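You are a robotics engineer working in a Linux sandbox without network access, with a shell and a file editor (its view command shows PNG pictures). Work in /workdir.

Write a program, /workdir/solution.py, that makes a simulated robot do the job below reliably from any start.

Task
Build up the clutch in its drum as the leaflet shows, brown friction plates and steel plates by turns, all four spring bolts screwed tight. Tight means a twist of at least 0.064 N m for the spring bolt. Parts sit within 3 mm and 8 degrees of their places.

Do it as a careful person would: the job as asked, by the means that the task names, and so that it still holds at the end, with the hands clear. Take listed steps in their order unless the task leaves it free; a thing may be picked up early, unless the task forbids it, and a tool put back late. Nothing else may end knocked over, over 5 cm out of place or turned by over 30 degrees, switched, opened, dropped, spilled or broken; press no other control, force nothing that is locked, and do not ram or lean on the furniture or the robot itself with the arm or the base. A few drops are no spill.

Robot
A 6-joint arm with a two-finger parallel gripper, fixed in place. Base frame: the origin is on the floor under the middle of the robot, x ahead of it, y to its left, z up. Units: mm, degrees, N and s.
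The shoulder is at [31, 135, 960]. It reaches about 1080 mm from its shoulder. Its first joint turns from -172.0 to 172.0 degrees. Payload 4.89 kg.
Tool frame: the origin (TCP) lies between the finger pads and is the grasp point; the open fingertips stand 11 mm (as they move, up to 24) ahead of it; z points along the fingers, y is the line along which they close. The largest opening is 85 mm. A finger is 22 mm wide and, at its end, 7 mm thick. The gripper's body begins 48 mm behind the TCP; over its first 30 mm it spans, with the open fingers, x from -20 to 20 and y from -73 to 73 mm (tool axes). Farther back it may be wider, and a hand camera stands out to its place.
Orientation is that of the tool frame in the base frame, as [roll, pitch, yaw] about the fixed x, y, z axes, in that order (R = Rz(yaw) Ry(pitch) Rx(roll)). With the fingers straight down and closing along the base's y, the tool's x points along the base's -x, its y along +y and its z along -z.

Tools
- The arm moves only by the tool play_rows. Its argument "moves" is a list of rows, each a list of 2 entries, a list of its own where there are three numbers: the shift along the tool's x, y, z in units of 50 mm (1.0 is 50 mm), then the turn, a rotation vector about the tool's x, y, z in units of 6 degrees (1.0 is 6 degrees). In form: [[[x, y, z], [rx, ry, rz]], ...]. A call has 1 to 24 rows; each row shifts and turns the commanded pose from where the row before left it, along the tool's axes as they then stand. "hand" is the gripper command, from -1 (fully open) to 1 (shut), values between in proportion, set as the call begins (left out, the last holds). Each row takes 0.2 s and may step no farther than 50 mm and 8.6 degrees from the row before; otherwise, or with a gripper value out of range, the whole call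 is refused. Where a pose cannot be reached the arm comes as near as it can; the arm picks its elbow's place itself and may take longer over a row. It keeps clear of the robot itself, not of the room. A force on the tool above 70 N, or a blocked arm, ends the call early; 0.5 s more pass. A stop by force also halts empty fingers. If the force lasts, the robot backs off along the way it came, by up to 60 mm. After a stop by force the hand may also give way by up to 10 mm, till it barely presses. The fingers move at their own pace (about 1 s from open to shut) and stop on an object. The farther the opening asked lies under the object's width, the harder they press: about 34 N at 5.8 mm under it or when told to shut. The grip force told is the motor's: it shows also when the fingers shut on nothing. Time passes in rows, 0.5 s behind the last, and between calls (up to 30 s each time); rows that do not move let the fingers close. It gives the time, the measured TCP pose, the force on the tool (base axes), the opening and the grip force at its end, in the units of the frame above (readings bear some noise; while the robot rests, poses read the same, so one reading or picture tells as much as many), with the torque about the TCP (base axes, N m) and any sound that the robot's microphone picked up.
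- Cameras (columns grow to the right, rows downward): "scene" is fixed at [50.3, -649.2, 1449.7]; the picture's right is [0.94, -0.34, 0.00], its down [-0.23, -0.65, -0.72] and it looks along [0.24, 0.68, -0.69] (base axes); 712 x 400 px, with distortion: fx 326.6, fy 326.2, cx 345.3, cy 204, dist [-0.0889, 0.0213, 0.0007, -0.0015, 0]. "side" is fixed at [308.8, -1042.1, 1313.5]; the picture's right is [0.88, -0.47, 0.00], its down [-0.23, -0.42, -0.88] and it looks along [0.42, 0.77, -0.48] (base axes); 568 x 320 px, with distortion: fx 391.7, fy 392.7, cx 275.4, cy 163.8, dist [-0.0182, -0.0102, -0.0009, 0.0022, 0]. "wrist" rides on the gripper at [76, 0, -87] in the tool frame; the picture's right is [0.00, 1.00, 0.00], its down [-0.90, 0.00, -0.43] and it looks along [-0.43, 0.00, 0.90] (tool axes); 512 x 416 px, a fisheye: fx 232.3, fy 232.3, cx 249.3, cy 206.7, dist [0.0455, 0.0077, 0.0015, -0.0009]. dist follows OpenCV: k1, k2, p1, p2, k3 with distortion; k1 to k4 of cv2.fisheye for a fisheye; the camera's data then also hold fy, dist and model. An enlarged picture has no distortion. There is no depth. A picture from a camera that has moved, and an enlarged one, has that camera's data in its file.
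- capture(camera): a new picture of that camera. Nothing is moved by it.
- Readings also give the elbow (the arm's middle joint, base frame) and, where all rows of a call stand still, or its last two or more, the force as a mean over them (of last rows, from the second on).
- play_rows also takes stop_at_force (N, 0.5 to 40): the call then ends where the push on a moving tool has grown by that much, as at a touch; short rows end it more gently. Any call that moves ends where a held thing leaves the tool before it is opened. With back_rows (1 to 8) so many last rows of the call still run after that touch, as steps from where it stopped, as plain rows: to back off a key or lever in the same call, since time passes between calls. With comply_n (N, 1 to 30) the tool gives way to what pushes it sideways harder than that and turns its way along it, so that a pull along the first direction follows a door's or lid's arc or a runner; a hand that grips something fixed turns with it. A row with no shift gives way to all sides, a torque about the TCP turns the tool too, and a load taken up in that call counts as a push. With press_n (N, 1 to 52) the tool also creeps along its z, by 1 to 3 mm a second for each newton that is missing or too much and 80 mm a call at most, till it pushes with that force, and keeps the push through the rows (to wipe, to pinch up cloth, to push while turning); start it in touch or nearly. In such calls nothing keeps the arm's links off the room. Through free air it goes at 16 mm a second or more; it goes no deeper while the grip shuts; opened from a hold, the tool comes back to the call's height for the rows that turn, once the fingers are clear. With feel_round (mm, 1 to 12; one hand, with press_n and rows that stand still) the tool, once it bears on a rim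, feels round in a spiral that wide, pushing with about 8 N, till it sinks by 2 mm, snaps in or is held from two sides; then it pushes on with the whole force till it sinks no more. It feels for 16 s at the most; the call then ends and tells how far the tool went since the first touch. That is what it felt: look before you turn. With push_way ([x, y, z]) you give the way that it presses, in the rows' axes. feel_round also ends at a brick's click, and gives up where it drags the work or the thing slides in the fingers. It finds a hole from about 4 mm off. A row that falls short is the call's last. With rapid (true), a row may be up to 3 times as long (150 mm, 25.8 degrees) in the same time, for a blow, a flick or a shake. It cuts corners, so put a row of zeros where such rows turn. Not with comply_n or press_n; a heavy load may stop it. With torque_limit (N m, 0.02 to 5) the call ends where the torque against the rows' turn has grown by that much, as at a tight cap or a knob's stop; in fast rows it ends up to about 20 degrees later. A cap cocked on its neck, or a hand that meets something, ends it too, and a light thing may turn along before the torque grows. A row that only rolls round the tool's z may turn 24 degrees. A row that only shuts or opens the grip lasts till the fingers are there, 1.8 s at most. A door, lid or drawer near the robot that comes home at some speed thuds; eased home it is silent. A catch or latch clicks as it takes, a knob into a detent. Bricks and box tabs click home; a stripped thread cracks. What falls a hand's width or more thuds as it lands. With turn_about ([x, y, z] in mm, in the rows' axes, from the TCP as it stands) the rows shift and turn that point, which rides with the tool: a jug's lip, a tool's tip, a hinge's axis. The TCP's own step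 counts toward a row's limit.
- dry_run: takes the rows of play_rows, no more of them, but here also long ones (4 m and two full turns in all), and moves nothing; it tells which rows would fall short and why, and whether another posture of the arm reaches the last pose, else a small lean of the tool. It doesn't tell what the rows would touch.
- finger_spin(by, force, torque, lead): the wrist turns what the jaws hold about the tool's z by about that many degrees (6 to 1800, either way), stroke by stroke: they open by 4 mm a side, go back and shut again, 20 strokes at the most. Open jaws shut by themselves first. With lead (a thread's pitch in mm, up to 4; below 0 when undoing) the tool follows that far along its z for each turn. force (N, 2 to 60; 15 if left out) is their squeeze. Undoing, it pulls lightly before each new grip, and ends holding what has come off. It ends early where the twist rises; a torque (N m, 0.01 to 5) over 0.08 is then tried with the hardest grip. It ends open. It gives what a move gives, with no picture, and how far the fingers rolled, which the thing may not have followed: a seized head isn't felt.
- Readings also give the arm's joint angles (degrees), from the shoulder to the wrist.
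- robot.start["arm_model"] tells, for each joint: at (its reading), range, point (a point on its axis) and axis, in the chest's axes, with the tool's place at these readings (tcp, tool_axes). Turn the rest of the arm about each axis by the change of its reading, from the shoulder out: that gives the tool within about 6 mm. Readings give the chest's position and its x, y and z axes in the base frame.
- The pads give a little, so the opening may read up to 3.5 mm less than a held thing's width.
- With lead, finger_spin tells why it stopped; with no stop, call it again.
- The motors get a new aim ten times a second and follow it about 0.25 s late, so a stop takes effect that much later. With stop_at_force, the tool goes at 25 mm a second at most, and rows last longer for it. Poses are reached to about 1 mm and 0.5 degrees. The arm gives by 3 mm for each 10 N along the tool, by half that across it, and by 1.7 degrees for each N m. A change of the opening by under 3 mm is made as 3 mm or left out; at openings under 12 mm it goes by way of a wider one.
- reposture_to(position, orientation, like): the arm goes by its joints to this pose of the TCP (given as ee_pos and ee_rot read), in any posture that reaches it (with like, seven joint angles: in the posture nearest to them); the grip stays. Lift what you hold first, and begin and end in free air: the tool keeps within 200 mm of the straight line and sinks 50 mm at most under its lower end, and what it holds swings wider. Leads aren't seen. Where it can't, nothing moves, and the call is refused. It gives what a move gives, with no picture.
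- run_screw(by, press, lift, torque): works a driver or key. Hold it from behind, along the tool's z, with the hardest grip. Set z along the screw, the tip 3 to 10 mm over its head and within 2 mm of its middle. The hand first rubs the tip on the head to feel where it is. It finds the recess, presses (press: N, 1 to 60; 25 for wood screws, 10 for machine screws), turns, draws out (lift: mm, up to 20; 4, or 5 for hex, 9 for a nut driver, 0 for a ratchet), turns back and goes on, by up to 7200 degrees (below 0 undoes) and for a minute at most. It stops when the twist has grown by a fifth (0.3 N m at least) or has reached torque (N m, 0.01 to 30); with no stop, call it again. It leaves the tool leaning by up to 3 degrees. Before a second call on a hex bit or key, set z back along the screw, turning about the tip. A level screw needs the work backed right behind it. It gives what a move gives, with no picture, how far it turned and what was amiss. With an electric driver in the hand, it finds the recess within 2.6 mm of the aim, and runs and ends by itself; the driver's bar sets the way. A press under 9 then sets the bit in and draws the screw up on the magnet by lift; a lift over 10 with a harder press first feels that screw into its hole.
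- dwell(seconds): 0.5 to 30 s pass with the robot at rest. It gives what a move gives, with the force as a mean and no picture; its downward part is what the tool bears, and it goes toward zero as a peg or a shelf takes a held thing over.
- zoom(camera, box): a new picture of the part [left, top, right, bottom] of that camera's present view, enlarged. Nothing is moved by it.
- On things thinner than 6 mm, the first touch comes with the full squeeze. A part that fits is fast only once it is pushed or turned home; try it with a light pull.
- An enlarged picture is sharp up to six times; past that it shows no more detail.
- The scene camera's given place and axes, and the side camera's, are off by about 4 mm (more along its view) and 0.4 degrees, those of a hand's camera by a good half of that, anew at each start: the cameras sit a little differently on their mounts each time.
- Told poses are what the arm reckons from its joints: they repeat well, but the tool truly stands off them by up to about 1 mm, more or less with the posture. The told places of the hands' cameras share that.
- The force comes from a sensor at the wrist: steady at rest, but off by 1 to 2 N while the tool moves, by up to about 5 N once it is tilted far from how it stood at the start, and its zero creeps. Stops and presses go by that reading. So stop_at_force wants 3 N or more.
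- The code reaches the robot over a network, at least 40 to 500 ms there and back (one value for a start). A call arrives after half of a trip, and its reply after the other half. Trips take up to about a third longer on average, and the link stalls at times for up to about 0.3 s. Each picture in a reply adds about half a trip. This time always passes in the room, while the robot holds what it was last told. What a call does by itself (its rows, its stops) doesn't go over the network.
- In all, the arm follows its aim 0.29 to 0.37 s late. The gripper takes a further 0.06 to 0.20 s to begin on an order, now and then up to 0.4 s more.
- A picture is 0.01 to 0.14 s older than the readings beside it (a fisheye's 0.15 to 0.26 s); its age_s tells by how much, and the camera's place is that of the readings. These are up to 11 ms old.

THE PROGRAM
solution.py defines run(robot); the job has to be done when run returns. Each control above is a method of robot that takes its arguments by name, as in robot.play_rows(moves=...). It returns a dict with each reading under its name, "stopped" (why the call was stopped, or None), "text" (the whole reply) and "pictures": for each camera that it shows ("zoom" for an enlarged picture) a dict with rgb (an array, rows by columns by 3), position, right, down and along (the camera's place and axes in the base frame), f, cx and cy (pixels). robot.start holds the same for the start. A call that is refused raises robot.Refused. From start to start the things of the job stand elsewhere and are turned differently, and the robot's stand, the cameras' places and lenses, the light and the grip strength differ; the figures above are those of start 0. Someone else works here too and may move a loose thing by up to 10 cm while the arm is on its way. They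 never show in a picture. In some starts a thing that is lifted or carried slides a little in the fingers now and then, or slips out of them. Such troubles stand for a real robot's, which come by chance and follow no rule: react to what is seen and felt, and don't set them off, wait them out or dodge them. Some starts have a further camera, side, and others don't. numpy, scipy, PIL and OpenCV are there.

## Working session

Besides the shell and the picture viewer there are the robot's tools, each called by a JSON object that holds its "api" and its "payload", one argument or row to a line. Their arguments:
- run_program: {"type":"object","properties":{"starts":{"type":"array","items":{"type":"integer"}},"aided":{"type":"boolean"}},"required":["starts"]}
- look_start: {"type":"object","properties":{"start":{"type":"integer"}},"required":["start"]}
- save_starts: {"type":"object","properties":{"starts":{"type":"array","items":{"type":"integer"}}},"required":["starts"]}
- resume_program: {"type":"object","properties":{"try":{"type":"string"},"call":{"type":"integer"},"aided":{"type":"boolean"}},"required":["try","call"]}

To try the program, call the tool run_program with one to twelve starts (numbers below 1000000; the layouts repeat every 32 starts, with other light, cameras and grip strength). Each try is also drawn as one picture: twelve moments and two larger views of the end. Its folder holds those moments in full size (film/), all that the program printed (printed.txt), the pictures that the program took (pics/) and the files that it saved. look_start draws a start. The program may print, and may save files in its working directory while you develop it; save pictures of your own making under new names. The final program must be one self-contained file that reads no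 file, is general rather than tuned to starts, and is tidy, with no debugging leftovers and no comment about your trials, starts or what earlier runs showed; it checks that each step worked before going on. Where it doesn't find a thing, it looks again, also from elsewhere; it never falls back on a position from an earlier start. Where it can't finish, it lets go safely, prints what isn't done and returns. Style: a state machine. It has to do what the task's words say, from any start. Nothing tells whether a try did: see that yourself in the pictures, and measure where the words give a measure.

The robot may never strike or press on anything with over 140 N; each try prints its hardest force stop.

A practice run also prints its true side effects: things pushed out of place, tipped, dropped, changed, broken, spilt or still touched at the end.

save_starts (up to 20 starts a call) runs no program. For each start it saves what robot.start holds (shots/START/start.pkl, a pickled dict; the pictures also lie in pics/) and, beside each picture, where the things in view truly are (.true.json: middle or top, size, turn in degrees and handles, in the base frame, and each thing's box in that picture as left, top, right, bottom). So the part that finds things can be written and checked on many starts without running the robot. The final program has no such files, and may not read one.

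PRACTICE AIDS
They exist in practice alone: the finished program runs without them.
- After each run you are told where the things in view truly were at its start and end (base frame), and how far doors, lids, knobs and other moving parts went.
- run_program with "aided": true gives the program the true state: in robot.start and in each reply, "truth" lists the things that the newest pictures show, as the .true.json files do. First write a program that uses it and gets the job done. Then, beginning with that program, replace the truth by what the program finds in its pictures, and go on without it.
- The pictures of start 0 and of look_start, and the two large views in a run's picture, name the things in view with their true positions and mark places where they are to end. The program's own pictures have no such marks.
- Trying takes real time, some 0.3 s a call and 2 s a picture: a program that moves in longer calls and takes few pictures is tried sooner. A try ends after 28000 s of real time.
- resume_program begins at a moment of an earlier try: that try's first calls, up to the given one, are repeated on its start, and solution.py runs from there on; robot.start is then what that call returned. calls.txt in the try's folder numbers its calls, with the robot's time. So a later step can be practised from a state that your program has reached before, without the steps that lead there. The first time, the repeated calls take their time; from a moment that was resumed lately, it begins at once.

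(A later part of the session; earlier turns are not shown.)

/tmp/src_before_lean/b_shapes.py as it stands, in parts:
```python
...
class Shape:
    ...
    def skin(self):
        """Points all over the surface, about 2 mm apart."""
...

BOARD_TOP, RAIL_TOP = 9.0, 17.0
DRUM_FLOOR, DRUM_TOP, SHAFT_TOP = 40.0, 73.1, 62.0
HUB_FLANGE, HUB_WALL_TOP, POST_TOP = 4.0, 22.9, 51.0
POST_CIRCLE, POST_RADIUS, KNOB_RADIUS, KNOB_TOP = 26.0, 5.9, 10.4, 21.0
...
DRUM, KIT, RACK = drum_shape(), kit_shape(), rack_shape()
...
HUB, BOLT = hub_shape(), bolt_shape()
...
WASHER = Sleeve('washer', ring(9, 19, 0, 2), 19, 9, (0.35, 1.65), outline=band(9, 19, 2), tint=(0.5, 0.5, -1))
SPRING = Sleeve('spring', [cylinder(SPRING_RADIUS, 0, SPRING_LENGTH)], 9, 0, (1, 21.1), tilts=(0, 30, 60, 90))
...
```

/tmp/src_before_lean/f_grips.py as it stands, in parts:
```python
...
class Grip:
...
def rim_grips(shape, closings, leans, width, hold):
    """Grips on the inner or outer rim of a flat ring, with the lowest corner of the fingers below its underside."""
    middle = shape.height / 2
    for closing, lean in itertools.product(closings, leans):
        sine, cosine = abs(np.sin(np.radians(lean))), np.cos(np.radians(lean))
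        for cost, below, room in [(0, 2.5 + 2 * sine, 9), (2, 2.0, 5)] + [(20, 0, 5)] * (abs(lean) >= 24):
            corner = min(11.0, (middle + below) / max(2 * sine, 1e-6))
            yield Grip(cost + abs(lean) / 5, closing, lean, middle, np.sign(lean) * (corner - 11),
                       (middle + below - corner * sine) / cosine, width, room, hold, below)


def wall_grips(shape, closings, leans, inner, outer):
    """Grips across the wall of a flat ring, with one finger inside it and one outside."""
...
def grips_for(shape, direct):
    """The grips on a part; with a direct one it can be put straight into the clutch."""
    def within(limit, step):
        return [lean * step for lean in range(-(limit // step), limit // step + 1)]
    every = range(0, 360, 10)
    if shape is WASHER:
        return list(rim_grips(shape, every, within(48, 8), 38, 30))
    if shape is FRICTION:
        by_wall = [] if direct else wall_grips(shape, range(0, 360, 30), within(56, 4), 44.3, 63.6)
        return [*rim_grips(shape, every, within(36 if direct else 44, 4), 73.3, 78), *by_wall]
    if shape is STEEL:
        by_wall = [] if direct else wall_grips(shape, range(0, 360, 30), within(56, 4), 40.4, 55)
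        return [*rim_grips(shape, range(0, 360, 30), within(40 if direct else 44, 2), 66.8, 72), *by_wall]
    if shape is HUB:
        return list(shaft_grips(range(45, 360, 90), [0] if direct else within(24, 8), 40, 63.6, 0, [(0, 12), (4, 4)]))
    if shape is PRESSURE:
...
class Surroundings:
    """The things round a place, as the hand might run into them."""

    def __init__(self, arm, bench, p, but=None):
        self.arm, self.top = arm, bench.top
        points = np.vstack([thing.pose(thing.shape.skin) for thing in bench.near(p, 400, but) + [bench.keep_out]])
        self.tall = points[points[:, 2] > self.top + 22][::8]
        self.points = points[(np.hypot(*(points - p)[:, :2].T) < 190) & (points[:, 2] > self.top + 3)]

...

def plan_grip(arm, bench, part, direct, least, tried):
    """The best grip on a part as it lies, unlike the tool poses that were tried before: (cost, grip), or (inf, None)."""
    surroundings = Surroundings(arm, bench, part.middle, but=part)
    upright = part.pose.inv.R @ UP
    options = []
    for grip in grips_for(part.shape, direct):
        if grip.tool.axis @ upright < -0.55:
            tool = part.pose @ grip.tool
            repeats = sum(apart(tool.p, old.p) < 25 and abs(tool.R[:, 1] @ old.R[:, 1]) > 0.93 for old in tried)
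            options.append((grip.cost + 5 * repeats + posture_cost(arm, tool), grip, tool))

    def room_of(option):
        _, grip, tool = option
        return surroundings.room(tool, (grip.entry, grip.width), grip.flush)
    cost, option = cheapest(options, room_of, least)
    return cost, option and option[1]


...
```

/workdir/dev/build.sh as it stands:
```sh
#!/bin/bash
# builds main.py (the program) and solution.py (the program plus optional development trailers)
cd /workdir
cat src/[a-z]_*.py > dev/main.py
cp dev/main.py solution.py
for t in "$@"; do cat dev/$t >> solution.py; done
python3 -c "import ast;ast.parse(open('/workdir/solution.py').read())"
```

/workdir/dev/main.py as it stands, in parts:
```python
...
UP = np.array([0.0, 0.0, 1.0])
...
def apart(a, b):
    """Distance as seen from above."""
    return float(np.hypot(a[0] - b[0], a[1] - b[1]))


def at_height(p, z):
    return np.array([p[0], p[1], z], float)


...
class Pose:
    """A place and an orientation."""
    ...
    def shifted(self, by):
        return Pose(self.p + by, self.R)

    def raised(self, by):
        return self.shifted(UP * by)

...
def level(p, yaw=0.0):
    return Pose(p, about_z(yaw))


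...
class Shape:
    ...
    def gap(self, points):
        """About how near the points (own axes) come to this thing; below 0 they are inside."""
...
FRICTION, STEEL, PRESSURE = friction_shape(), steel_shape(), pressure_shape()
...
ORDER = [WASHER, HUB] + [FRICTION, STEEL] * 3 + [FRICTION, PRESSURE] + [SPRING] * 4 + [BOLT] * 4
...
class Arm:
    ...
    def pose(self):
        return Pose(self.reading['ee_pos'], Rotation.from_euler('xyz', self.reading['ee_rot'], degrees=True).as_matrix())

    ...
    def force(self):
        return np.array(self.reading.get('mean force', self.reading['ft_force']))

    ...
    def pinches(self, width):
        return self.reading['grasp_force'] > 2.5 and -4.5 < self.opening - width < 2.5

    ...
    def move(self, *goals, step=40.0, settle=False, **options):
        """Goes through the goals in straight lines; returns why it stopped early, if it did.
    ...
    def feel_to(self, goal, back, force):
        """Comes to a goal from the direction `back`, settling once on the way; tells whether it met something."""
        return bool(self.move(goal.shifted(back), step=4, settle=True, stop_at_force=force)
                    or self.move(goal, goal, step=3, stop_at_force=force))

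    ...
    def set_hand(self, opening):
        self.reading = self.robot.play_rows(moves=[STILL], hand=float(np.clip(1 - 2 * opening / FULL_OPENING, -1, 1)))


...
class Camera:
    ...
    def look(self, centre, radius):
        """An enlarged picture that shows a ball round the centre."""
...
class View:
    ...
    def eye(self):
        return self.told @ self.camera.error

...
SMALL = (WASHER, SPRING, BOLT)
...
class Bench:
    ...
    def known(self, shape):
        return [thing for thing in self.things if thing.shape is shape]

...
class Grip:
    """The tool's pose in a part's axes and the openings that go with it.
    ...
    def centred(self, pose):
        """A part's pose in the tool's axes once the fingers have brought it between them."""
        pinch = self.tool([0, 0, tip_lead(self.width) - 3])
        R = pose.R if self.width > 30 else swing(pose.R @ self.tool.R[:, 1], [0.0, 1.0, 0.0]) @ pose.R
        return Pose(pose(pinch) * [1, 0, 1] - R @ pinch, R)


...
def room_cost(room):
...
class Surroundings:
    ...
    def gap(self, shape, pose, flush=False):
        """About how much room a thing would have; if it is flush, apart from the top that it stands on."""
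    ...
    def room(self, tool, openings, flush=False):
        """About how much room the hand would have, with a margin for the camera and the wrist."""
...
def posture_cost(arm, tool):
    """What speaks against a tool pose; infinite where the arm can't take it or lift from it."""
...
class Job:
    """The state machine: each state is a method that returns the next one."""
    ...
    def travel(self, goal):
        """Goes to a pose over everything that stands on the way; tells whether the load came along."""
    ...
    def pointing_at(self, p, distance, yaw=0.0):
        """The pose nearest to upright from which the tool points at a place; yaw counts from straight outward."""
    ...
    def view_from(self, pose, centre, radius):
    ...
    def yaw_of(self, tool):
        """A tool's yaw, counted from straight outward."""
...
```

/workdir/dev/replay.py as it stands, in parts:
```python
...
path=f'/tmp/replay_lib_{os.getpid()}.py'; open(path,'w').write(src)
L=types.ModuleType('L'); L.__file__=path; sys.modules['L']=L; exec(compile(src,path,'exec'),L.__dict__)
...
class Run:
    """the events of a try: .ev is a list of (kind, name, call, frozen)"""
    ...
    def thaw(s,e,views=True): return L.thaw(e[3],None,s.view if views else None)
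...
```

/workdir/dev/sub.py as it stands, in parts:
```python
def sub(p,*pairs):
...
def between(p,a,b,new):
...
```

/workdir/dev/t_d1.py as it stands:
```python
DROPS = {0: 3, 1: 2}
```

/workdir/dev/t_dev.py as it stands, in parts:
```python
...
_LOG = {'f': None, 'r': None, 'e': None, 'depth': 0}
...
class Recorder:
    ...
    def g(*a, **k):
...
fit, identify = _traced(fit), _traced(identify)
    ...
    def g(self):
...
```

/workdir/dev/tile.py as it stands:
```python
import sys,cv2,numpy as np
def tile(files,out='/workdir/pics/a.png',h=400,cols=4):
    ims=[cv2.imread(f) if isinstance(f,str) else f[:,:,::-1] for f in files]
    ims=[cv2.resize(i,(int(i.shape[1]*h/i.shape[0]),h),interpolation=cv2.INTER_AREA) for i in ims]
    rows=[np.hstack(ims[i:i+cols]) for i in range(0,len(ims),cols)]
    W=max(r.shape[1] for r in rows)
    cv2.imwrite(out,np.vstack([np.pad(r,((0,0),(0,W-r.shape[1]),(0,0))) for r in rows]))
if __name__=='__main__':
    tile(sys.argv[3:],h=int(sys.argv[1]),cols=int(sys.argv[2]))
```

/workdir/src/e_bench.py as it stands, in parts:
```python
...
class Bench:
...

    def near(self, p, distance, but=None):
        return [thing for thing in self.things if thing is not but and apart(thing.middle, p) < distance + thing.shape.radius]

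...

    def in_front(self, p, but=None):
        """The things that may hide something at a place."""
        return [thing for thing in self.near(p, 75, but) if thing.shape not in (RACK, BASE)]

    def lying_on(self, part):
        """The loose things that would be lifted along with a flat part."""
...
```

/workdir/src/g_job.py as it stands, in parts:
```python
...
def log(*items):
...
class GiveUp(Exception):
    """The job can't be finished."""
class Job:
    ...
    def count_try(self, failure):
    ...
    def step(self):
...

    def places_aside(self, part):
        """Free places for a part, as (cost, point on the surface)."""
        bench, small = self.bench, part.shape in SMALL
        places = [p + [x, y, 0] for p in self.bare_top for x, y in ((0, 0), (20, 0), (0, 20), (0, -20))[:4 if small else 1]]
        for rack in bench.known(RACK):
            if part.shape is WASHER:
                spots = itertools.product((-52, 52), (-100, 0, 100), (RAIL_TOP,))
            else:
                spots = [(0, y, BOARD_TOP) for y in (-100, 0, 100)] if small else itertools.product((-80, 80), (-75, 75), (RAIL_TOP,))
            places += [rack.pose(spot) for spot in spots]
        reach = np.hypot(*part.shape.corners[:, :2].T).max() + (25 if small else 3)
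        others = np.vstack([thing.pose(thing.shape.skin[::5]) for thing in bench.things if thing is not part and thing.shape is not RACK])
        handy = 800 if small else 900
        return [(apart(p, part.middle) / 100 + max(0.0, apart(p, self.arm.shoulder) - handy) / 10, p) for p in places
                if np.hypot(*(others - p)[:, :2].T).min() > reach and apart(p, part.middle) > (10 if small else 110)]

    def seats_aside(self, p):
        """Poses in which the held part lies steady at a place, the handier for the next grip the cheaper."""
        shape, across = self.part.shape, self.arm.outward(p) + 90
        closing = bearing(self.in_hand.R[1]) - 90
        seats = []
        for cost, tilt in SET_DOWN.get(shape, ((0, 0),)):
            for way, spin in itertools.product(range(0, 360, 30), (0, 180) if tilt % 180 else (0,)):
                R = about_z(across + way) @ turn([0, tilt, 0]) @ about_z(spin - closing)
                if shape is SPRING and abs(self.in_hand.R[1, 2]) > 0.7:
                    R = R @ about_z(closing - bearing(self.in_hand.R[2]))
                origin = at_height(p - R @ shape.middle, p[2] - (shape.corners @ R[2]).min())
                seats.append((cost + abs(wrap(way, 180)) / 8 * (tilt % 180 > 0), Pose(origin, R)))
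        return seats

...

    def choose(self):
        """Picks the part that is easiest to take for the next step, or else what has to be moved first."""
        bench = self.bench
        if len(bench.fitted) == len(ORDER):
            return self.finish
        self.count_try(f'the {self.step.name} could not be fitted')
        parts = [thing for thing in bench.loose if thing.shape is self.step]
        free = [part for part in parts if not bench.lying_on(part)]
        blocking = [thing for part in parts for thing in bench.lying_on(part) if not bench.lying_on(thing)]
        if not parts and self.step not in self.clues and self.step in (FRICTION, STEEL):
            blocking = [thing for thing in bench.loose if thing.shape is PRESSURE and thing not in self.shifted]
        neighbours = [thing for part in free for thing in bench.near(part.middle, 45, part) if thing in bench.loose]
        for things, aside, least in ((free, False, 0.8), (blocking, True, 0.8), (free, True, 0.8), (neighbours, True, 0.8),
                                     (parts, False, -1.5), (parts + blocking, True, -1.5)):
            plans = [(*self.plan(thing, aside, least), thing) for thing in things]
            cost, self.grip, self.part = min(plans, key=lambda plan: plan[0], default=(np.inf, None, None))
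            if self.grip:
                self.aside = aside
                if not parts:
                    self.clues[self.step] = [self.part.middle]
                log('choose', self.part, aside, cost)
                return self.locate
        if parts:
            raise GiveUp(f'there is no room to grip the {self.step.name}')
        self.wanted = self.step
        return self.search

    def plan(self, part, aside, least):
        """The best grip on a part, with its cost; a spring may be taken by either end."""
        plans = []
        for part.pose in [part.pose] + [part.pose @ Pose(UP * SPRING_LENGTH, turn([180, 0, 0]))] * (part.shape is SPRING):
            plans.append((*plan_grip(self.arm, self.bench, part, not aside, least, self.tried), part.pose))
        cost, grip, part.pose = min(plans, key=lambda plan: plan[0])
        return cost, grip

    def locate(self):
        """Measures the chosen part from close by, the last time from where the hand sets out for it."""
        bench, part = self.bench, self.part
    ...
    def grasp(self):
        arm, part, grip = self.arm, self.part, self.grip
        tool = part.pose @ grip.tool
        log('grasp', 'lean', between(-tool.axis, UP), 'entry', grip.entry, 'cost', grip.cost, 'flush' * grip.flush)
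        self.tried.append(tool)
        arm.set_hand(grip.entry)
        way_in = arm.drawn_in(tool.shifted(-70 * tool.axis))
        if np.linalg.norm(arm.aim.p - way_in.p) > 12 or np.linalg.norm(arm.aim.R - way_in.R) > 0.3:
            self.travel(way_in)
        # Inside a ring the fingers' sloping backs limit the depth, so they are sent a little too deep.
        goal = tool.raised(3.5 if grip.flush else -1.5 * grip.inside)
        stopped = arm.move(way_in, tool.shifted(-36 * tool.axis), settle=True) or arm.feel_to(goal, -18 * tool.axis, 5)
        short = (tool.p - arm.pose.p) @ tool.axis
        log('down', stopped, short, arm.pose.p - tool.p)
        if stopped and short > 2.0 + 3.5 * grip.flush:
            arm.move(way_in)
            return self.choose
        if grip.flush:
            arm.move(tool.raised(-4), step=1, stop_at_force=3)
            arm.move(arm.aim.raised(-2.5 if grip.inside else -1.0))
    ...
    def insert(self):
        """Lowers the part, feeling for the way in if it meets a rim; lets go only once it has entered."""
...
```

```bash
cd /workdir; python3 - <<'E'
import sys; sys.path.insert(0,'dev')
from sub import *
sub('f_grips.py',
"""[(20, 0, 5)] * (abs(lean) >= 24):""",
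"""[(20 + 0.75 * max(0, 40 - abs(lean)), 0, 5)] * (abs(lean) >= 24):""",
"""        return list(rim_grips(shape, every, within(48, 8), 38, 30))
""",
"""        by_wall = [] if direct else wall_grips(shape, range(0, 360, 15), range(32, 57, 8), 9, 19)
        return [*rim_grips(shape, every, within(48, 8), 38, 30), *by_wall]
""")
between('g_job.py', "    def choose(self):", "    def plan(self, part", '''    def choose(self):
        """Picks the part that is easiest to take for the next step, or else what has to be moved first."""
        bench = self.bench
        if len(bench.fitted) == len(ORDER):
            return self.finish
        self.count_try(f'the {self.step.name} could not be fitted')
        parts = [thing for thing in bench.loose if thing.shape is self.step]
        for things, aside, least in self.ways_on(parts):
            plans = [(*self.plan(thing, aside, least), thing) for thing in things if not aside or self.places_aside(thing)]
            cost, self.grip, self.part = min(plans, key=lambda plan: plan[0], default=(np.inf, None, None))
            if self.grip:
                self.aside = aside
                if not parts:
                    self.clues[self.step] = [self.part.middle]
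                log('choose', self.part, aside, cost)
                return self.locate
        if parts:
            raise GiveUp(f'there is no room to grip the {self.step.name}')
        self.wanted = self.step
        return self.search

    def ways_on(self, parts):
        """What may be taken next, the best first: the things, whether to put them aside, and the room that the hand needs."""
        bench = self.bench
        free = [part for part in parts if not bench.lying_on(part)]
        blocking = [thing for part in parts for thing in bench.lying_on(part) if not bench.lying_on(thing)]
        if not parts and self.step not in self.clues and self.step in (FRICTION, STEEL):
            blocking = [thing for thing in bench.loose if thing.shape is PRESSURE and thing not in self.shifted]
        yield free, False, 0.8
        yield blocking, True, 0.8
        yield free, True, 0.8
        yield [thing for part in free for thing in bench.near(part.middle, 45, part)
               if thing in bench.loose and self.plan(part, True, 0.8, thing)[1]], True, 0.8
        yield parts, False, -1.5
        yield parts + blocking, True, -1.5

''')
sub('g_job.py',
"""    def plan(self, part, aside, least):
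        \"\"\"The best grip on a part, with its cost; a spring may be taken by either end.\"\"\"
        plans = []
""",
"""    def plan(self, part, aside, least, *gone):
        \"\"\"The best grip on a part, with its cost, if some things were gone; a spring may be taken by either end.\"\"\"
        surroundings, plans = Surroundings(self.arm, self.bench, part.middle, part, *gone), []
""",
"plan_grip(self.arm, self.bench, part, not aside", "plan_grip(self.arm, surroundings, part, not aside",
"""        # Inside a ring the fingers' sloping backs limit the depth, so they are sent a little too deep.
        goal = tool.raised(3.5 if grip.flush else -1.5 * grip.inside)
""",
"""        # A ring is missed by fingers that are too high, while a touch stops those that go too deep.
        goal = tool.raised(3.5 if grip.flush else -1.5 * grip.on_ring)
""")
sub('f_grips.py',
"def __init__(self, arm, bench, p, but=None):", "def __init__(self, arm, bench, p, *but):",
"bench.near(p, 400, but)", "bench.near(p, 400, *but)",
"def plan_grip(arm, bench, part,", "def plan_grip(arm, surroundings, part,",
"    surroundings = Surroundings(arm, bench, part.middle, but=part)\n", "")
sub('e_bench.py',
"def near(self, p, distance, but=None):", "def near(self, p, distance, *but):",
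"if thing is not but and apart", "if thing not in but and apart",
"def in_front(self, p, but=None):", "def in_front(self, p, *but):",
"self.near(p, 75, but)", "self.near(p, 75, *but)")
E
cat > /tmp/t2.py <<'E'
import sys,time; sys.path.insert(0,'/workdir/dev')
from replay import *
L._LOG['f']=sys.stdout
for run,call in (('038_start288',999),('038_start289',999),('038_start291',101),('038_start298',999),('038_start301',999),('038_start294',57)):
    R=Run(run)
    e=[e for e in R.ev if e[0]=='state' and e[2]<=call and e[1]=='choose'][-1]
    job=R.thaw(e); job.tries=0
    w=[t for t in job.bench.loose if t.shape is L.WASHER]
    t=time.time(); L.log(run,e[2],w,job.bench.drum)
    try:
        job.choose(); g=job.grip; L.log('  ',g.width,g.flush,L.between(-(job.part.pose@g.tool).axis,L.UP),time.time()-t)
    except L.GiveUp as x: print(x)
E
python3 /tmp/t2.py;  grep -vE "identify|hub -|drum|calibrated|touch" runs/038_start289/log.txt | cut -c1-150 | head -50
```

```text
 038_start288 53 (<washer [728.8 -223.1 748.9] y0 t0.8>) <drum [820.9 -215.5 780.6] y0 t0.0>
 choose <washer [728.8 -223.1 748.9] y0 t0.8> True 53.30
    10 False 48.77 24.28
 038_start289 246 (<washer [737.6 -238.5 750.7] y0 t0.0>) <drum [818.7 -214.8 780.2] y0 t0.0>
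there is no room to grip the washer
 038_start291 101 (<washer [767.6 -44.5 743.2] y-0 t1.4>) <drum [868.8 -64.8 780.5] y-0 t0.0>
 choose <spring [767.8 -4.6 748.6] y-167 t86.6> True 15.30
    19 False 6.66 55.74
 038_start298 63 (<washer [891.8 -171.5 780.9] y-0 t0.0>) <drum [919.3 -164.2 780.8] y0 t0.0>
there is no room to grip the washer
 038_start301 62 (<washer [884.0 -121.4 780.3] y-0 t1.4>) <drum [920.9 -115.7 780.5] y-0 t0.0>
there is no room to grip the washer
 038_start294 57 (<washer [663.6 -194.4 743.3] y-0 t2.1>) <drum [770.2 -214.2 780.5] y0 t0.0>
 choose <washer [663.6 -194.4 743.3] y-0 t2.1> True 46.05
    10 True 38.17 22.63
#42 t100 survey {}
#42 t100 choose <washer [608.5 -236.2 758.2] y-0 t0.8> False 2.39
#45 t107 locate <washer [608.6 -235.5 758.3] y-0 t0.2> [0.0 0.6 0.1] 1.00
#45 t107 grasp lean 0.00 entry 47 cost 0.00 
#49 t116 down False 0.09 [0.1 -0.6 0.1]
#50 t118 gripped 37.50 20.80
#52 t123 DROP washer 12.26
#53 t124 dropped the held thing left the tool P[819.5 -215.5 848.8][-46.3 -173.9 -0.2]
#61 t139 choose <washer [787.6 -218.4 780.4] y0 t1.0> False 60.45
#64 t168 locate <washer [787.9 -218.0 780.7] y0 t1.0> [0.4 0.4 0.3] 1.00
#64 t168 grasp lean 24.00 entry 43 cost 24.80 flush
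#68 t184 down False 4.98 [1.3 -0.2 4.9]
#70 t187 flush [1.0 -0.3 -0.4] [0.2 -0.2 0.5] [4.4 -0.6 1.7] [0.2 -0.1 -0.4]
#71 t190 STOPPED stopped in row 1: the held thing left the tool; the commanded pose is now the measured one
#71 t190 gripped 28.00 0.10
#73 t193 choose <washer [787.9 -218.0 780.7] y0 t0.0> False 70.64
#76 t220 locate <washer [787.0 -219.0 780.9] y0 t0.0> [-1.0 -1.0 0.3] 1.00
#76 t220 grasp lean 24.00 entry 43 cost 6.80 
#80 t236 down True 1.34 [0.5 -0.5 1.2]
#81 t238 gripped 35.30 14.30
#83 t242 DROP washer 34.28
#84 t244 dropped the held thing left the tool P[811.8 -217.0 854.7][-40.6 -150.6 -8.6]
#92 t259 choose <washer [794.0 -220.5 781.8] y-0 t1.3> False 39.42
#95 t271 locate <washer [794.1 -220.5 782.2] y-0 t1.4> [0.1 0.0 0.4] 1.00
#95 t271 grasp lean 24.00 entry 43 cost 24.80 flush
#99 t287 down False 3.74 [-0.1 -0.3 4.2]
#101 t290 flush [0.0 -0.4 -2.2] [0.2 0.3 -0.0] [0.6 0.2 2.4] [0.5 1.7 0.1]
#102 t292 gripped 35.30 18.10
#104 t296 DROP washer 88.72
#105 t298 dropped the held thing left the tool P[756.7 -228.2 852.8][-40.0 -151.2 -8.8]
#113 t312 choose <washer [717.6 -238.5 748.9] y-0 t1.6> False 46.73
#117 t333 locate <washer [716.9 -238.3 748.9] y0 t4.6> [-0.6 0.3 0.1] 0.51
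#117 t333 again <washer [717.0 -238.2 751.8] y0 t16.4> 1.00
#117 t333 grasp lean 8.79 entry 43 cost 3.60 
#123 t356 down False 0.01 [-0.3 -1.0 0.1]
#124 t358 STOPPED stopped in row 1: the held thing left the tool; the commanded pose is now the measured one
#124 t358 gripped 30.50 0.10
#126 t361 choose <washer [717.0 -238.2 751.8] y0 t16.4> False 45.45
#129 t375 locate <washer [717.7 -234.7 752.2] y-0 t20.8> [0.7 3.5 0.4] 0.15
#129 t375 again <washer [715.2 -245.5 751.8] y-0 t2.2> 1.00
#129 t375 grasp lean 0.00 entry 43 cost 2.00 
#134 t395 down False 0.63 [-0.2 0.7 0.6]
#135 t397 gripped 30.50 0.10
#137 t400 choose <washer [715.2 -245.5 751.8] y-0 t0.0> False 59.93
#141 t418 locate <washer [714.1 -245.7 752.1] y-0 t0.9> [-1.1 -0.2 0.3] 0.05
#141 t418 again <washer [720.0 -237.3 751.0] y-0 t0.4> 1.00
#141 t418 grasp lean 40.00 entry 43 cost 28.00 flush
#146 t437 down False 2.66 [0.5 -0.0 3.9]
#148 t441 flush [0.5 -0.1 -2.0] [-0.1 -0.1 -0.0] [-0.7 -0.3 3.0] [-0.1 -1.4 0.4]
#149 t443 STOPPED stopped in row 1: the held thing left the tool; the commanded pose is now the measured one
```

```bash
cd /workdir; cat > /tmp/t3.py <<'E'
import sys,time; sys.path.insert(0,'/workdir/dev')
from replay import *
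L._LOG['f']=sys.stdout
for run,call in (('038_start298',999),('038_start289',999),):
    R=Run(run)
    e=[e for e in R.ev if e[0]=='state' and e[2]<=call and e[1]=='choose'][-1]
    job=R.thaw(e)
    w=[t for t in job.bench.loose if t.shape is L.WASHER][0]
    S=L.Surroundings(job.arm,job.bench,w.middle,w)
    print(run, len(job.places_aside(w)))
    for lean in (-56,-48,-40,-32,-24,24,32,40,48,56):
        best=[]
        for g in L.wall_grips(L.WASHER,range(0,360,15),[lean],9,19):
            if not g.flush: continue
            tool=w.pose@g.tool
            if L.posture_cost(job.arm,tool)<np.inf: best.append((S.room(tool,(g.entry,g.width),True),S.gap(L.CAMERA_HOUSING,tool)))
        print(lean,len(best),np.round(max(best,default=0),1))
E
python3 /tmp/t3.py
```

```text
038_start298 0
-56 26 [-2.8 -2.8]
-48 27 [-3.2 -3.2]
-40 29 [-2.5 -2.5]
-32 31 [-2.1  6. ]
-24 33 [0.4 6. ]
24 30 [0.4 6. ]
32 28 [-2.1  6. ]
40 26 [-3.8  6. ]
48 23 [-3.8  6. ]
56 22 [-6.  6.]
038_start289 0
-56 36 [-23.5 -23.5]
-48 40 [-4.5 -4.5]
-40 44 [-0.7  6. ]
-32 46 [-2.3  6. ]
-24 46 [-3.5  6. ]
24 46 [-3.5  6. ]
32 46 [-2.1  6. ]
40 46 [-0.5  6. ]
48 38 [0. 6.]
56 34 [0.4 6. ]
```

```bash
cd /workdir; python3 - <<'E'
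import sys; sys.path.insert(0,'dev')
from sub import *
sub('f_grips.py', "range(0, 360, 15), range(32, 57, 8), 9, 19)", "range(0, 360, 15), within(56, 8), 9, 19)")
between('g_job.py', "    def places_aside(self", "    def seats_aside(self", '''    def places_aside(self, part):
        """Free places for a part, as (cost, point on the surface); a washer is best left on a rail."""
        bench, shape, small = self.bench, part.shape, part.shape in SMALL
        bare = [p + [x, y, 0] for p in self.bare_top for x, y in ((0, 0), (20, 0), (0, 20), (0, -20))[:4 if small else 1]]
        raised = [kit.pose(WASHER_BAR) for kit in bench.known(KIT) if shape is WASHER]
        for rack in bench.known(RACK):
            bare += [rack.pose((0, y, BOARD_TOP)) for y in (-100, 0, 100) if small]
            spots = itertools.product((-52, 52), (-100, 0, 100)) if shape is WASHER else itertools.product((-80, 80), (-75, 75))
            raised += [rack.pose((*spot, RAIL_TOP)) for spot in spots if shape not in (SPRING, BOLT)]
        reach = np.hypot(*shape.corners[:, :2].T).max() + (12 if shape is WASHER else 25 if small else 3)
        others = np.vstack([thing.pose(thing.shape.skin[::5]) for thing in bench.things if thing is not part and thing.shape not in (RACK, KIT)])
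        handy = 800 if small else 900
        return [(cost + apart(p, part.middle) / 100 + max(0.0, apart(p, self.arm.shoulder) - handy) / 10, p)
                for cost, places in ((15 * (shape is WASHER), bare), (0, raised)) for p in places
                if np.hypot(*(others - p)[:, :2].T).min() > reach and apart(p, part.middle) > (10 if small else 110)]

''')
sub('b_shapes.py', "BOARD_TOP, RAIL_TOP = 9.0, 17.0\n", "BOARD_TOP, RAIL_TOP = 9.0, 17.0\nWASHER_BAR = (-45.0, 45.0, RAIL_TOP)\n")
E
python3 /tmp/t2.py; python3 dev/resume.py 038_start298:999:choose 038_start301:999:choose 038_start288:999:choose 038_start291:101:choose; echo 'DROPS = {0: 0}' > dev/t_d1.py; dev/build.sh t_dev.py t_quick.py t_res.py t_drop.py t_d1.py
```

```text
 038_start288 53 (<washer [728.8 -223.1 748.9] y0 t0.8>) <drum [820.9 -215.5 780.6] y0 t0.0>
 choose <washer [728.8 -223.1 748.9] y0 t0.8> True 52.32
    10 False 24.71 32.05
 038_start289 246 (<washer [737.6 -238.5 750.7] y0 t0.0>) <drum [818.7 -214.8 780.2] y0 t0.0>
 choose <washer [737.6 -238.5 750.7] y0 t0.0> True 72.01
    10 False 40.00 64.24
 038_start291 101 (<washer [767.6 -44.5 743.2] y-0 t1.4>) <drum [868.8 -64.8 780.5] y-0 t0.0>
 choose <washer [767.6 -44.5 743.2] y-0 t1.4> True 49.62
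    10 True 31.18 31.18
 038_start298 63 (<washer [891.8 -171.5 780.9] y-0 t0.0>) <drum [919.3 -164.2 780.8] y0 t0.0>
 choose <washer [891.8 -171.5 780.9] y-0 t0.0> True 75.95
    10 True 24.00 44.07
 038_start301 62 (<washer [884.0 -121.4 780.3] y-0 t1.4>) <drum [920.9 -115.7 780.5] y-0 t0.0>
 choose <washer [884.0 -121.4 780.3] y-0 t1.4> True 68.99
    10 True 23.96 45.47
 038_start294 57 (<washer [663.6 -194.4 743.3] y-0 t2.1>) <drum [770.2 -214.2 780.5] y0 t0.0>
 choose <washer [663.6 -194.4 743.3] y-0 t2.1> True 46.05
    10 True 38.17 30.93
038_start298 state choose call 63 time 167.9
038_start301 state choose call 62 time 163.9
038_start288 state choose call 53 time 117.8
038_start291 state choose call 101 time 280.4
```

{"api": "resume_program", "payload": {
  "try": "038_start298",
  "call": 63
}}

```text
start 298: the program ran to its end; ended at 738 s after 105 calls; force stops 0; side effects: none; picture: runs/039_start298/film.png
truly, at the start (base frame, mm): bronze thrust washer middle [710.0, -186.0, 758.0], turned -90.0 degrees; clutch hub middle [747.0, -85.0, 765.0], turned -89.0 degrees; brown friction plate middle [748.0, 221.0, 759.0], turned -84.0 degrees; steel plate middle [930.0, -385.0, 758.0], turned -83.0 degrees; brown friction plate middle [765.0, 72.0, 759.0], turned -74.0 degrees; steel plate middle [930.0, -535.0, 758.0], turned -69.0 degrees; brown friction plate middle [907.0, 238.0, 759.0], turned -64.0 degrees; steel plate middle [770.0, -535.0, 758.0], turned -55.0 degrees; brown friction plate middle [924.0, 89.0, 759.0], turned -54.0 degrees; pressure plate middle [823.0, -401.0, 768.0], turned -122.0 degrees; blue clutch spring middle [818.0, -122.0, 749.0], turned 90.0 degrees; blue clutch spring middle [800.0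, -231.0, 760.0], turned -90.0 degrees; blue clutch spring middle [849.0, -278.0, 751.0], turned 45.0 degrees; blue clutch spring middle [779.0, -282.0, 760.0], turned 44.0 degrees; spring bolt middle [755.0, -186.0, 765.0], turned -90.0 degrees; spring bolt middle [755.0, -231.0, 765.0], turned -90.0 degrees
truly, at the end (base frame, mm): bronze thrust washer middle [709.0, -185.0, 758.0], turned -78.0 degrees; clutch hub middle [747.0, -85.0, 765.0], turned -89.0 degrees; brown friction plate middle [748.0, 221.0, 759.0], turned -84.0 degrees; steel plate middle [930.0, -385.0, 758.0], turned -83.0 degrees; brown friction plate middle [765.0, 72.0, 759.0], turned -74.0 degrees; steel plate middle [930.0, -535.0, 758.0], turned -69.0 degrees; brown friction plate middle [907.0, 238.0, 759.0], turned -64.0 degrees; steel plate middle [770.0, -535.0, 758.0], turned -55.0 degrees; brown friction plate middle [924.0, 89.0, 759.0], turned -54.0 degrees; pressure plate middle [823.0, -401.0, 768.0], turned -122.0 degrees; blue clutch spring middle [818.0, -122.0, 749.0], turned 90.0 degrees; blue clutch spring middle [800.0, -231.0, 760.0], turned -90.0 degrees; blue clutch spring middle [849.0, -278.0, 751.0], turned 45.0 degrees; blue clutch spring middle [779.0, -282.0, 760.0], turned 44.0 degrees; spring bolt middle [755.0, -186.0, 765.0], turned -90.0 degrees; spring bolt middle [755.0, -231.0, 765.0], turned -90.0 degrees
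Not finished: the washer could not be fitted. Still to be fitted: washer, hub, friction plate, steel plate, friction plate, steel plate, friction plate, steel plate, friction plate, pressure plate, spring, spring, spring, spring, bolt, bolt, bolt, bolt.
```

{"api": "resume_program", "payload": {
  "try": "038_start288",
  "call": 53
}}

```text
start 288: the program ran to its end; ended at 522 s after 66 calls; force stops 0; side effects: none; picture: runs/040_start288/film.png
truly, at the start (base frame, mm): bronze thrust washer middle [610.0, -236.0, 758.0], turned -90.0 degrees; clutch hub middle [626.0, -127.0, 765.0], turned -94.0 degrees; brown friction plate middle [692.0, 204.0, 759.0], turned -98.0 degrees; steel plate middle [826.0, -452.0, 758.0], turned -85.0 degrees; brown friction plate middle [669.0, 56.0, 759.0], turned -88.0 degrees; steel plate middle [821.0, -602.0, 758.0], turned -71.0 degrees; brown friction plate middle [850.0, 180.0, 759.0], turned -78.0 degrees; steel plate middle [661.0, -597.0, 758.0], turned -57.0 degrees; brown friction plate middle [828.0, 32.0, 759.0], turned -68.0 degrees; pressure plate middle [792.0, -446.0, 769.0], turned 18.0 degrees; blue clutch spring middle [719.0, -252.0, 760.0], turned 173.0 degrees; blue clutch spring middle [759.0, -274.0, 759.0], turned 72.0 degrees; blue clutch spring middle [813.0, -329.0, 751.0], turned 178.0 degrees; blue clutch spring middle [655.0, -326.0, 760.0], turned -90.0 degrees; spring bolt middle [655.0, -236.0, 765.0], turned -90.0 degrees; spring bolt middle [655.0, -281.0, 765.0], turned -90.0 degrees
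truly, at the end (base frame, mm): bronze thrust washer middle [820.0, -215.0, 781.0], turned 24.0 degrees; clutch hub middle [626.0, -127.0, 765.0], turned -94.0 degrees; brown friction plate middle [692.0, 204.0, 759.0], turned -98.0 degrees; steel plate middle [826.0, -452.0, 758.0], turned -85.0 degrees; brown friction plate middle [669.0, 56.0, 759.0], turned -88.0 degrees; steel plate middle [821.0, -602.0, 758.0], turned -71.0 degrees; brown friction plate middle [850.0, 180.0, 759.0], turned -78.0 degrees; steel plate middle [661.0, -597.0, 758.0], turned -57.0 degrees; brown friction plate middle [828.0, 32.0, 759.0], turned -68.0 degrees; pressure plate middle [792.0, -446.0, 769.0], turned 18.0 degrees; blue clutch spring middle [718.0, -251.0, 760.0], turned 174.0 degrees; blue clutch spring middle [759.0, -274.0, 759.0], turned 72.0 degrees; blue clutch spring middle [813.0, -329.0, 751.0], turned 178.0 degrees; blue clutch spring middle [655.0, -326.0, 760.0], turned -90.0 degrees; spring bolt middle [654.0, -236.0, 765.0], turned -90.0 degrees; spring bolt middle [655.0, -281.0, 765.0], turned -90.0 degrees
```

```bash
cd /workdir; for d in runs/039* runs/040*; do echo == $d; grep -vE "identify|hub -|drum|calibrated|touch" $d/log.txt | cut -c1-150 | head -60; done
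```

```text
== runs/039_start298
#0 t0 choose <washer [891.8 -171.5 780.9] y-0 t0.0> True 75.95
#3 t202 locate <washer [891.7 -171.8 781.6] y-0 t0.3> [-0.1 -0.3 0.7] 0.96
#3 t202 grasp lean 24.00 entry 15 cost 46.80 flush
#8 t230 down False 3.38 [0.5 -0.7 3.9]
#10 t232 flush [0.3 -0.6 -0.5] [-0.1 -0.1 0.2] [1.7 -0.8 2.0] [0.5 2.8 -0.9]
#11 t234 gripped 0.00 33.20
#13 t237 choose <washer [891.7 -171.8 781.6] y-0 t0.0> True 71.30
#16 t261 locate <washer [890.8 -171.7 781.4] y-0 t0.3> [-0.9 0.1 -0.1] 1.00
#16 t261 grasp lean 16.00 entry 43 cost 5.20 
#21 t287 down True 1.36 [0.3 -0.2 1.4]
#22 t288 gripped 30.00 0.00
#24 t291 choose <washer [890.8 -171.7 781.4] y-0 t0.0> False 76.69
#27 t323 locate <washer [890.0 -171.2 780.9] y-0 t0.1> [-0.8 0.5 -0.6] 1.00
#27 t323 choose <washer [890.0 -171.2 780.9] y-0 t0.0> True 84.83
#30 t357 locate <washer [890.0 -171.2 781.4] y-0 t0.4> [0.0 -0.0 0.5] 1.00
#30 t357 grasp lean 16.00 entry 15 cost 15.20 
#35 t386 down True 1.88 [-0.5 -0.2 1.8]
#36 t388 gripped 0.00 33.40
#38 t390 choose <washer [890.0 -171.2 781.4] y-0 t0.0> False 78.21
#41 t424 locate <washer [889.2 -167.9 780.8] y-0 t0.1> [-0.9 3.3 -0.5] 1.00
#41 t424 choose <washer [889.2 -167.9 780.8] y-0 t0.0> True 79.38
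#44 t458 locate <washer [889.2 -168.3 780.8] y-0 t0.4> [0.1 -0.4 -0.1] 1.00
#44 t458 grasp lean 24.00 entry 15 cost 46.80 flush
#48 t482 down False 2.56 [-0.1 0.6 2.9]
#50 t484 flush [-0.1 0.5 0.6] [0.2 -0.2 -0.3] [-1.3 -0.3 3.0] [0.4 -1.2 -0.1]
#51 t486 gripped 0.00 32.70
#53 t488 choose <washer [889.2 -168.3 780.8] y-0 t0.0> True 87.02
#56 t522 locate <washer [888.7 -167.1 781.1] y-0 t0.3> [-0.5 1.2 0.3] 0.96
#56 t522 grasp lean 24.00 entry 15 cost 46.80 flush
#60 t547 down False 3.11 [0.5 0.2 3.6]
#62 t550 flush [0.4 0.1 0.2] [0.1 0.2 0.3] [-1.4 0.6 2.8] [-0.8 -1.6 -0.6]
#63 t552 gripped 0.00 32.90
#65 t554 choose <washer [888.7 -167.1 781.1] y-0 t0.0> True 86.08
#68 t582 locate <washer [888.9 -166.3 781.2] y-0 t0.2> [0.2 0.8 0.1] 0.98
#68 t582 grasp lean 24.00 entry 15 cost 46.80 flush
#72 t608 down False 2.84 [0.4 0.0 3.3]
#74 t611 flush [0.4 -0.1 0.2] [0.0 -0.4 -0.2] [-1.0 0.1 1.9] [0.2 -1.4 -0.3]
#75 t612 gripped 0.00 32.80
#77 t615 choose <washer [888.9 -166.3 781.2] y-0 t0.0> True 84.88
#80 t643 locate <washer [890.3 -167.1 781.3] y-0 t0.4> [1.4 -0.9 0.1] 0.98
#80 t643 grasp lean 16.00 entry 15 cost 15.20 
#85 t670 down True 2.10 [-0.4 0.5 2.0]
#86 t671 choose <washer [890.3 -167.1 781.3] y-0 t0.0> True 87.40
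#89 t698 locate <washer [890.0 -166.4 781.1] y-0 t0.3> [-0.3 0.8 -0.2] 0.98
#89 t698 grasp lean 24.00 entry 15 cost 46.80 flush
#93 t721 down False 3.03 [-0.1 -0.2 3.2]
#95 t723 flush [-0.2 -0.3 0.4] [0.1 -0.1 -0.3] [-1.1 -0.4 2.6] [0.8 -1.4 -0.1]
#96 t724 gripped 8.40 43.40
#97 t726 aside 4.95 P[709.2 -185.2 757.3][0.0 0.0 -45.9]
#103 t736 GiveUp: the washer could not be fitted
#105 t738 cpu 498.88
== runs/040_start288
#0 t0 choose <washer [728.8 -223.1 748.9] y0 t0.8> True 52.32
#3 t153 locate <washer [729.6 -223.6 749.3] y0 t1.2> [0.8 -0.5 0.4] 1.00
#3 t153 choose <washer [729.6 -223.6 749.3] y0 t0.0> True 45.80
#6 t186 locate <washer [729.3 -223.7 749.5] y0 t1.7> [-0.3 -0.0 0.2] 1.00
#6 t186 choose <washer [729.3 -223.7 749.5] y0 t0.0> True 43.34
#9 t219 locate <washer [729.4 -223.9 749.4] y0 t1.9> [0.1 -0.2 -0.1] 1.00
#9 t219 choose <washer [729.4 -223.9 749.4] y0 t0.0> True 43.03
#12 t252 locate <washer [729.4 -223.7 749.6] y0 t2.0> [-0.1 0.1 0.2] 1.00
#12 t252 choose <washer [729.4 -223.7 749.6] y0 t0.0> True 42.80
#15 t284 locate <washer [729.5 -223.6 749.6] y0 t2.0> [0.2 0.1 0.0] 1.00
#15 t284 choose <washer [729.5 -223.6 749.6] y0 t0.0> True 43.96
#18 t317 locate <washer [729.6 -223.8 749.5] y0 t2.0> [0.0 -0.1 -0.0] 1.00
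#18 t317 grasp lean 16.00 entry 19 cost 13.20 
#22 t345 down True 3.54 [-1.9 0.2 3.1]
#23 t346 choose <washer [729.6 -223.8 749.5] y0 t0.0> True 49.31
#26 t379 locate <washer [729.6 -223.6 749.8] y0 t2.0> [0.0 0.1 0.2] 1.00
#26 t379 grasp lean 16.00 entry 19 cost 13.20 
#30 t407 down True 3.44 [-1.6 0.6 3.1]
#31 t408 choose <washer [729.6 -223.6 749.8] y0 t0.0> True 48.76
#34 t442 locate <washer [729.4 -223.1 749.4] y0 t1.8> [-0.2 0.5 -0.4] 1.00
#34 t442 grasp lean 24.00 entry 15 cost 16.80 
#38 t471 down False -0.71 [-0.2 -0.0 -0.8]
#39 t472 gripped 9.00 25.10
#40 t474 aside 6.06 P[610.6 -236.8 757.4][0.0 0.0 6.7]
#45 t483 choose <washer [611.3 -236.7 758.5] y7 t0.3> False 1.12
#49 t492 locate <washer [609.2 -238.2 758.7] y7 t0.2> [-2.0 -1.5 0.2] 1.00
#49 t492 grasp lean 0.00 entry 47 cost 0.00 
#53 t500 down False -1.94 [-0.4 -0.3 -1.9]
#54 t502 gripped 37.40 24.20
#55 t503 carry 0.05 [820.9 -215.5 800.0]
#57 t508 held washer [-1.4 0.0 0.7] [0.2 -0.3 0.0] 1.00
#57 t508 place [-0.1 0.2 0.1] 0.86
#59 t512 insert False -0.69 [-0.0 0.0 -0.7] [-0.4 0.2 -0.4]
#66 t522 verify washer [0.4 0.3 0.0] 1.07 0.00 1.00
#66 t522 cpu 418.82
```

```bash
cd /workdir; cat > dev/t_exp.py <<'E'

def _mk(kind, lean, hold):
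    middle = 1.0; width = {'outer': 38, 'wall': 10, 'inner': 3.5}[kind]
    sine, cosine = abs(np.sin(np.radians(lean))), np.cos(np.radians(lean))
    corner = min(11.0, middle / max(2 * sine, 1e-6))
    out = []
    for closing in range(0, 360, 30):
        g = Grip(0, closing, lean, middle, np.sign(lean) * (corner - 11), (middle - corner * sine) / cosine, width, 3.5 if kind == 'inner' else 5, hold, 0)
        if kind == 'wall': g.tool = g.tool @ Pose((0, 14, 0))
        out.append(g)
    return out

_choose0 = Job.choose
def _exp(self):
    arm, bench = self.arm, self.bench
    part = bench.known(WASHER)[0]
    rack = min(bench.known(RACK), key=lambda t: apart(t.middle, arm.shoulder))
    home = rack.pose((0, 0, BOARD_TOP))
    if apart(part.middle, home) > 40:
        self.places_aside = lambda part: [(0, home)]
        self.part, self.aside = part, True
        self.grip = self.plan(part, False, 0.8)[1]
        return self.locate
    for rep in range(2):
      for kind, lean, hold, press in TRIALS:
        arm.set_hand(60)
        view = self.view_from(self.pointing_at(part.middle, 75, float(np.clip(self.yaw_of(arm.aim), -90, 90))), part.middle, 45)
        pose, share = identify(WASHER, part.middle, [view], [np.eye(3)], 18, 3)
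        part.pose = level(at_height(pose.p, home[2]))
        S = Surroundings(arm, bench, part.middle, part)
        opts = [(posture_cost(arm, part.pose @ g.tool) + room_cost(S.room(part.pose @ g.tool, (g.entry,), True)), i, g) for i, g in enumerate(_mk(kind, lean, hold))]
        cost, _, grip = min(opts)
        tool = part.pose @ grip.tool
        arm.set_hand(grip.entry)
        self.travel(tool.shifted(-50 * tool.axis))
        arm.feel_to(tool.raised(3.5), -18 * tool.axis, 5)
        arm.move(tool.raised(-4), step=1, stop_at_force=3)
        z0 = arm.pose.p[2] - tool.p[2]
        arm.move(arm.aim.raised(-press))
        z1, f1 = arm.pose.p[2] - tool.p[2], arm.force[2]
        arm.set_hand(hold)
        a = (arm.opening, arm.reading['grasp_force'])
        low = arm.aim
        in_hand = grip.centred(arm.pose.inv @ part.pose)
        ok = False
        if kind == 'inner' or arm.pinches(grip.width):
            lost = arm.move(low.raised(22), step=8) or arm.move(low.raised(24).shifted([-40, 0, 0]), low.raised(22), settle=True)
            guess = arm.pose @ in_hand
            seen, share2 = fit(WASHER, guess, [self.camera.look(guess.p, 40)], [2, 2, 2, 8, 8, 2], 3.0)
            ok = (not lost, round(share2, 2), round(seen.tilt), arm.opening)
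            arm.move(Pose(home + UP * 1.0, part.pose.R) @ in_hand.inv, step=6)
            part.pose = level(home)
        log('EXP', kind, lean, hold, press, f'c{cost:.0f} z{pose.p[2] - home[2]:.1f} touch {z0:.1f} {z1:.1f} f{f1:.1f}', a, ok)
        arm.set_hand(grip.entry)
        arm.move(arm.aim.raised(40), settle=True)
Job.choose = _exp
TRIALS = [(k, l, h, p) for k, hs, ls in (('outer', (30, 35), (0, 16, 24, 32)), ('wall', (0, 7), (16, 24, 32)), ('inner', (8, 12), (24, 32))) for l in ls for h in hs for p in (1.0, 2.5)]
E
python3 dev/resume.py 038_start298:43:choose; dev/build.sh t_dev.py t_res.py t_exp.py
```

```text
038_start298 state choose call 30 time 64.2
```

{"api": "resume_program", "payload": {
  "try": "038_start298",
  "call": 30
}}

```text
start 298: the program ran to its end; ended at 64 s after 0 calls; force stops 0; side effects: none; picture: runs/041_start298/film.png
truly, at the start (base frame, mm): bronze thrust washer middle [710.0, -186.0, 758.0], turned -90.0 degrees; clutch hub middle [747.0, -85.0, 765.0], turned -89.0 degrees; brown friction plate middle [748.0, 221.0, 759.0], turned -84.0 degrees; steel plate middle [930.0, -385.0, 758.0], turned -83.0 degrees; brown friction plate middle [765.0, 72.0, 759.0], turned -74.0 degrees; steel plate middle [930.0, -535.0, 758.0], turned -69.0 degrees; brown friction plate middle [907.0, 238.0, 759.0], turned -64.0 degrees; steel plate middle [770.0, -535.0, 758.0], turned -55.0 degrees; brown friction plate middle [924.0, 89.0, 759.0], turned -54.0 degrees; pressure plate middle [823.0, -401.0, 768.0], turned -122.0 degrees; blue clutch spring middle [818.0, -122.0, 749.0], turned 90.0 degrees; blue clutch spring middle [800.0, -231.0, 760.0], turned -90.0 degrees; blue clutch spring middle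 [849.0, -278.0, 751.0], turned 45.0 degrees; blue clutch spring middle [779.0, -282.0, 760.0], turned 44.0 degrees; spring bolt middle [755.0, -186.0, 765.0], turned -90.0 degrees; spring bolt middle [755.0, -231.0, 765.0], turned -90.0 degrees
truly, at the end (base frame, mm): bronze thrust washer middle [710.0, -186.0, 758.0], turned -90.0 degrees; clutch hub middle [747.0, -85.0, 765.0], turned -89.0 degrees; brown friction plate middle [748.0, 221.0, 759.0], turned -84.0 degrees; steel plate middle [930.0, -385.0, 758.0], turned -83.0 degrees; brown friction plate middle [765.0, 72.0, 759.0], turned -74.0 degrees; steel plate middle [930.0, -535.0, 758.0], turned -69.0 degrees; brown friction plate middle [907.0, 238.0, 759.0], turned -64.0 degrees; steel plate middle [770.0, -535.0, 758.0], turned -55.0 degrees; brown friction plate middle [924.0, 89.0, 759.0], turned -54.0 degrees; pressure plate middle [823.0, -401.0, 768.0], turned -122.0 degrees; blue clutch spring middle [818.0, -122.0, 749.0], turned 90.0 degrees; blue clutch spring middle [800.0, -231.0, 760.0], turned -90.0 degrees; blue clutch spring middle [849.0, -278.0, 751.0], turned 45.0 degrees; blue clutch spring middle [779.0, -282.0, 760.0], turned 44.0 degrees; spring bolt middle [755.0, -186.0, 765.0], turned -90.0 degrees; spring bolt middle [755.0, -231.0, 765.0], turned -90.0 degrees
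 = io.BytesIO(); P(f).dump(x); return f.getvalue()
                      ~~~~~~~~~^^^
AttributeError: Can't get local object '_exp.<locals>.<lambda>'
```

```bash
cd /workdir; d=$(ls -d runs/041*); grep -v STOPPED $d/log.txt | cut -d' ' -f3- | sort -k2,2 -k3,3n -k4,4n -k5,5n -s | cut -c1-150
```

```text
  ~~~~~~~~^^^^^^^^^^^^^^^^^^^^^
  ~~~~~~^^^^^^^^^^^^^^^^^^^^^^^^^^^
                                        ~~~~~~^^^
                    ~~~~~~~~~^^^

File "solution.py", line 1283, in work
File "solution.py", line 1933, in freeze
File "solution.py", line 1942, in _event
File "solution.py", line 1961, in g
File "solution.py", line 1978, in run
Traceback (most recent call last):
cpu 2.14
  state = state()
  f = io.BytesIO(); P(f).dump(x); return f.getvalue()
  _event('state', f.__name__, self)
get local object '_exp.<locals>.<lambda>'
  pickle.dump((kind, name, _LOG['r'].n, freeze(x)), _LOG['e']); _LOG['e'].flush()
  job.work(getattr(job, state))
```

```bash
cd /workdir; sed -i 's/self.places_aside = lambda part: \[(0, home)\]/Job.places_aside = lambda self, part: [(0, home)]/' dev/t_exp.py; dev/build.sh t_dev.py t_res.py t_exp.py
```

```text
(no output)
```

{"api": "resume_program", "payload": {
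  "try": "038_start298",
  "call": 30
}}

```text
start 298: the program ran to its end; ended at 1792 s after 1084 calls; force stops 0; side effects: none; picture: runs/042_start298/film.png
truly, at the start (base frame, mm): bronze thrust washer middle [710.0, -186.0, 758.0], turned -90.0 degrees; clutch hub middle [747.0, -85.0, 765.0], turned -89.0 degrees; brown friction plate middle [748.0, 221.0, 759.0], turned -84.0 degrees; steel plate middle [930.0, -385.0, 758.0], turned -83.0 degrees; brown friction plate middle [765.0, 72.0, 759.0], turned -74.0 degrees; steel plate middle [930.0, -535.0, 758.0], turned -69.0 degrees; brown friction plate middle [907.0, 238.0, 759.0], turned -64.0 degrees; steel plate middle [770.0, -535.0, 758.0], turned -55.0 degrees; brown friction plate middle [924.0, 89.0, 759.0], turned -54.0 degrees; pressure plate middle [823.0, -401.0, 768.0], turned -122.0 degrees; blue clutch spring middle [818.0, -122.0, 749.0], turned 90.0 degrees; blue clutch spring middle [800.0, -231.0, 760.0], turned -90.0 degrees; blue clutch spring middle [849.0, -278.0, 751.0], turned 45.0 degrees; blue clutch spring middle [779.0, -282.0, 760.0], turned 44.0 degrees; spring bolt middle [755.0, -186.0, 765.0], turned -90.0 degrees; spring bolt middle [755.0, -231.0, 765.0], turned -90.0 degrees
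truly, at the end (base frame, mm): bronze thrust washer middle [833.0, 147.0, 750.0], turned 12.0 degrees; clutch hub middle [747.0, -85.0, 765.0], turned -89.0 degrees; brown friction plate middle [748.0, 221.0, 759.0], turned -84.0 degrees; steel plate middle [930.0, -385.0, 758.0], turned -83.0 degrees; brown friction plate middle [765.0, 72.0, 759.0], turned -74.0 degrees; steel plate middle [930.0, -535.0, 758.0], turned -69.0 degrees; brown friction plate middle [907.0, 238.0, 759.0], turned -64.0 degrees; steel plate middle [770.0, -535.0, 758.0], turned -55.0 degrees; brown friction plate middle [924.0, 89.0, 759.0], turned -54.0 degrees; pressure plate middle [823.0, -401.0, 768.0], turned -122.0 degrees; blue clutch spring middle [818.0, -122.0, 749.0], turned 90.0 degrees; blue clutch spring middle [800.0, -231.0, 760.0], turned -90.0 degrees; blue clutch spring middle [849.0, -278.0, 751.0], turned 45.0 degrees; blue clutch spring middle [779.0, -282.0, 760.0], turned 44.0 degrees; spring bolt middle [755.0, -186.0, 765.0], turned -90.0 degrees; spring bolt middle [755.0, -231.0, 765.0], turned -90.0 degrees
```

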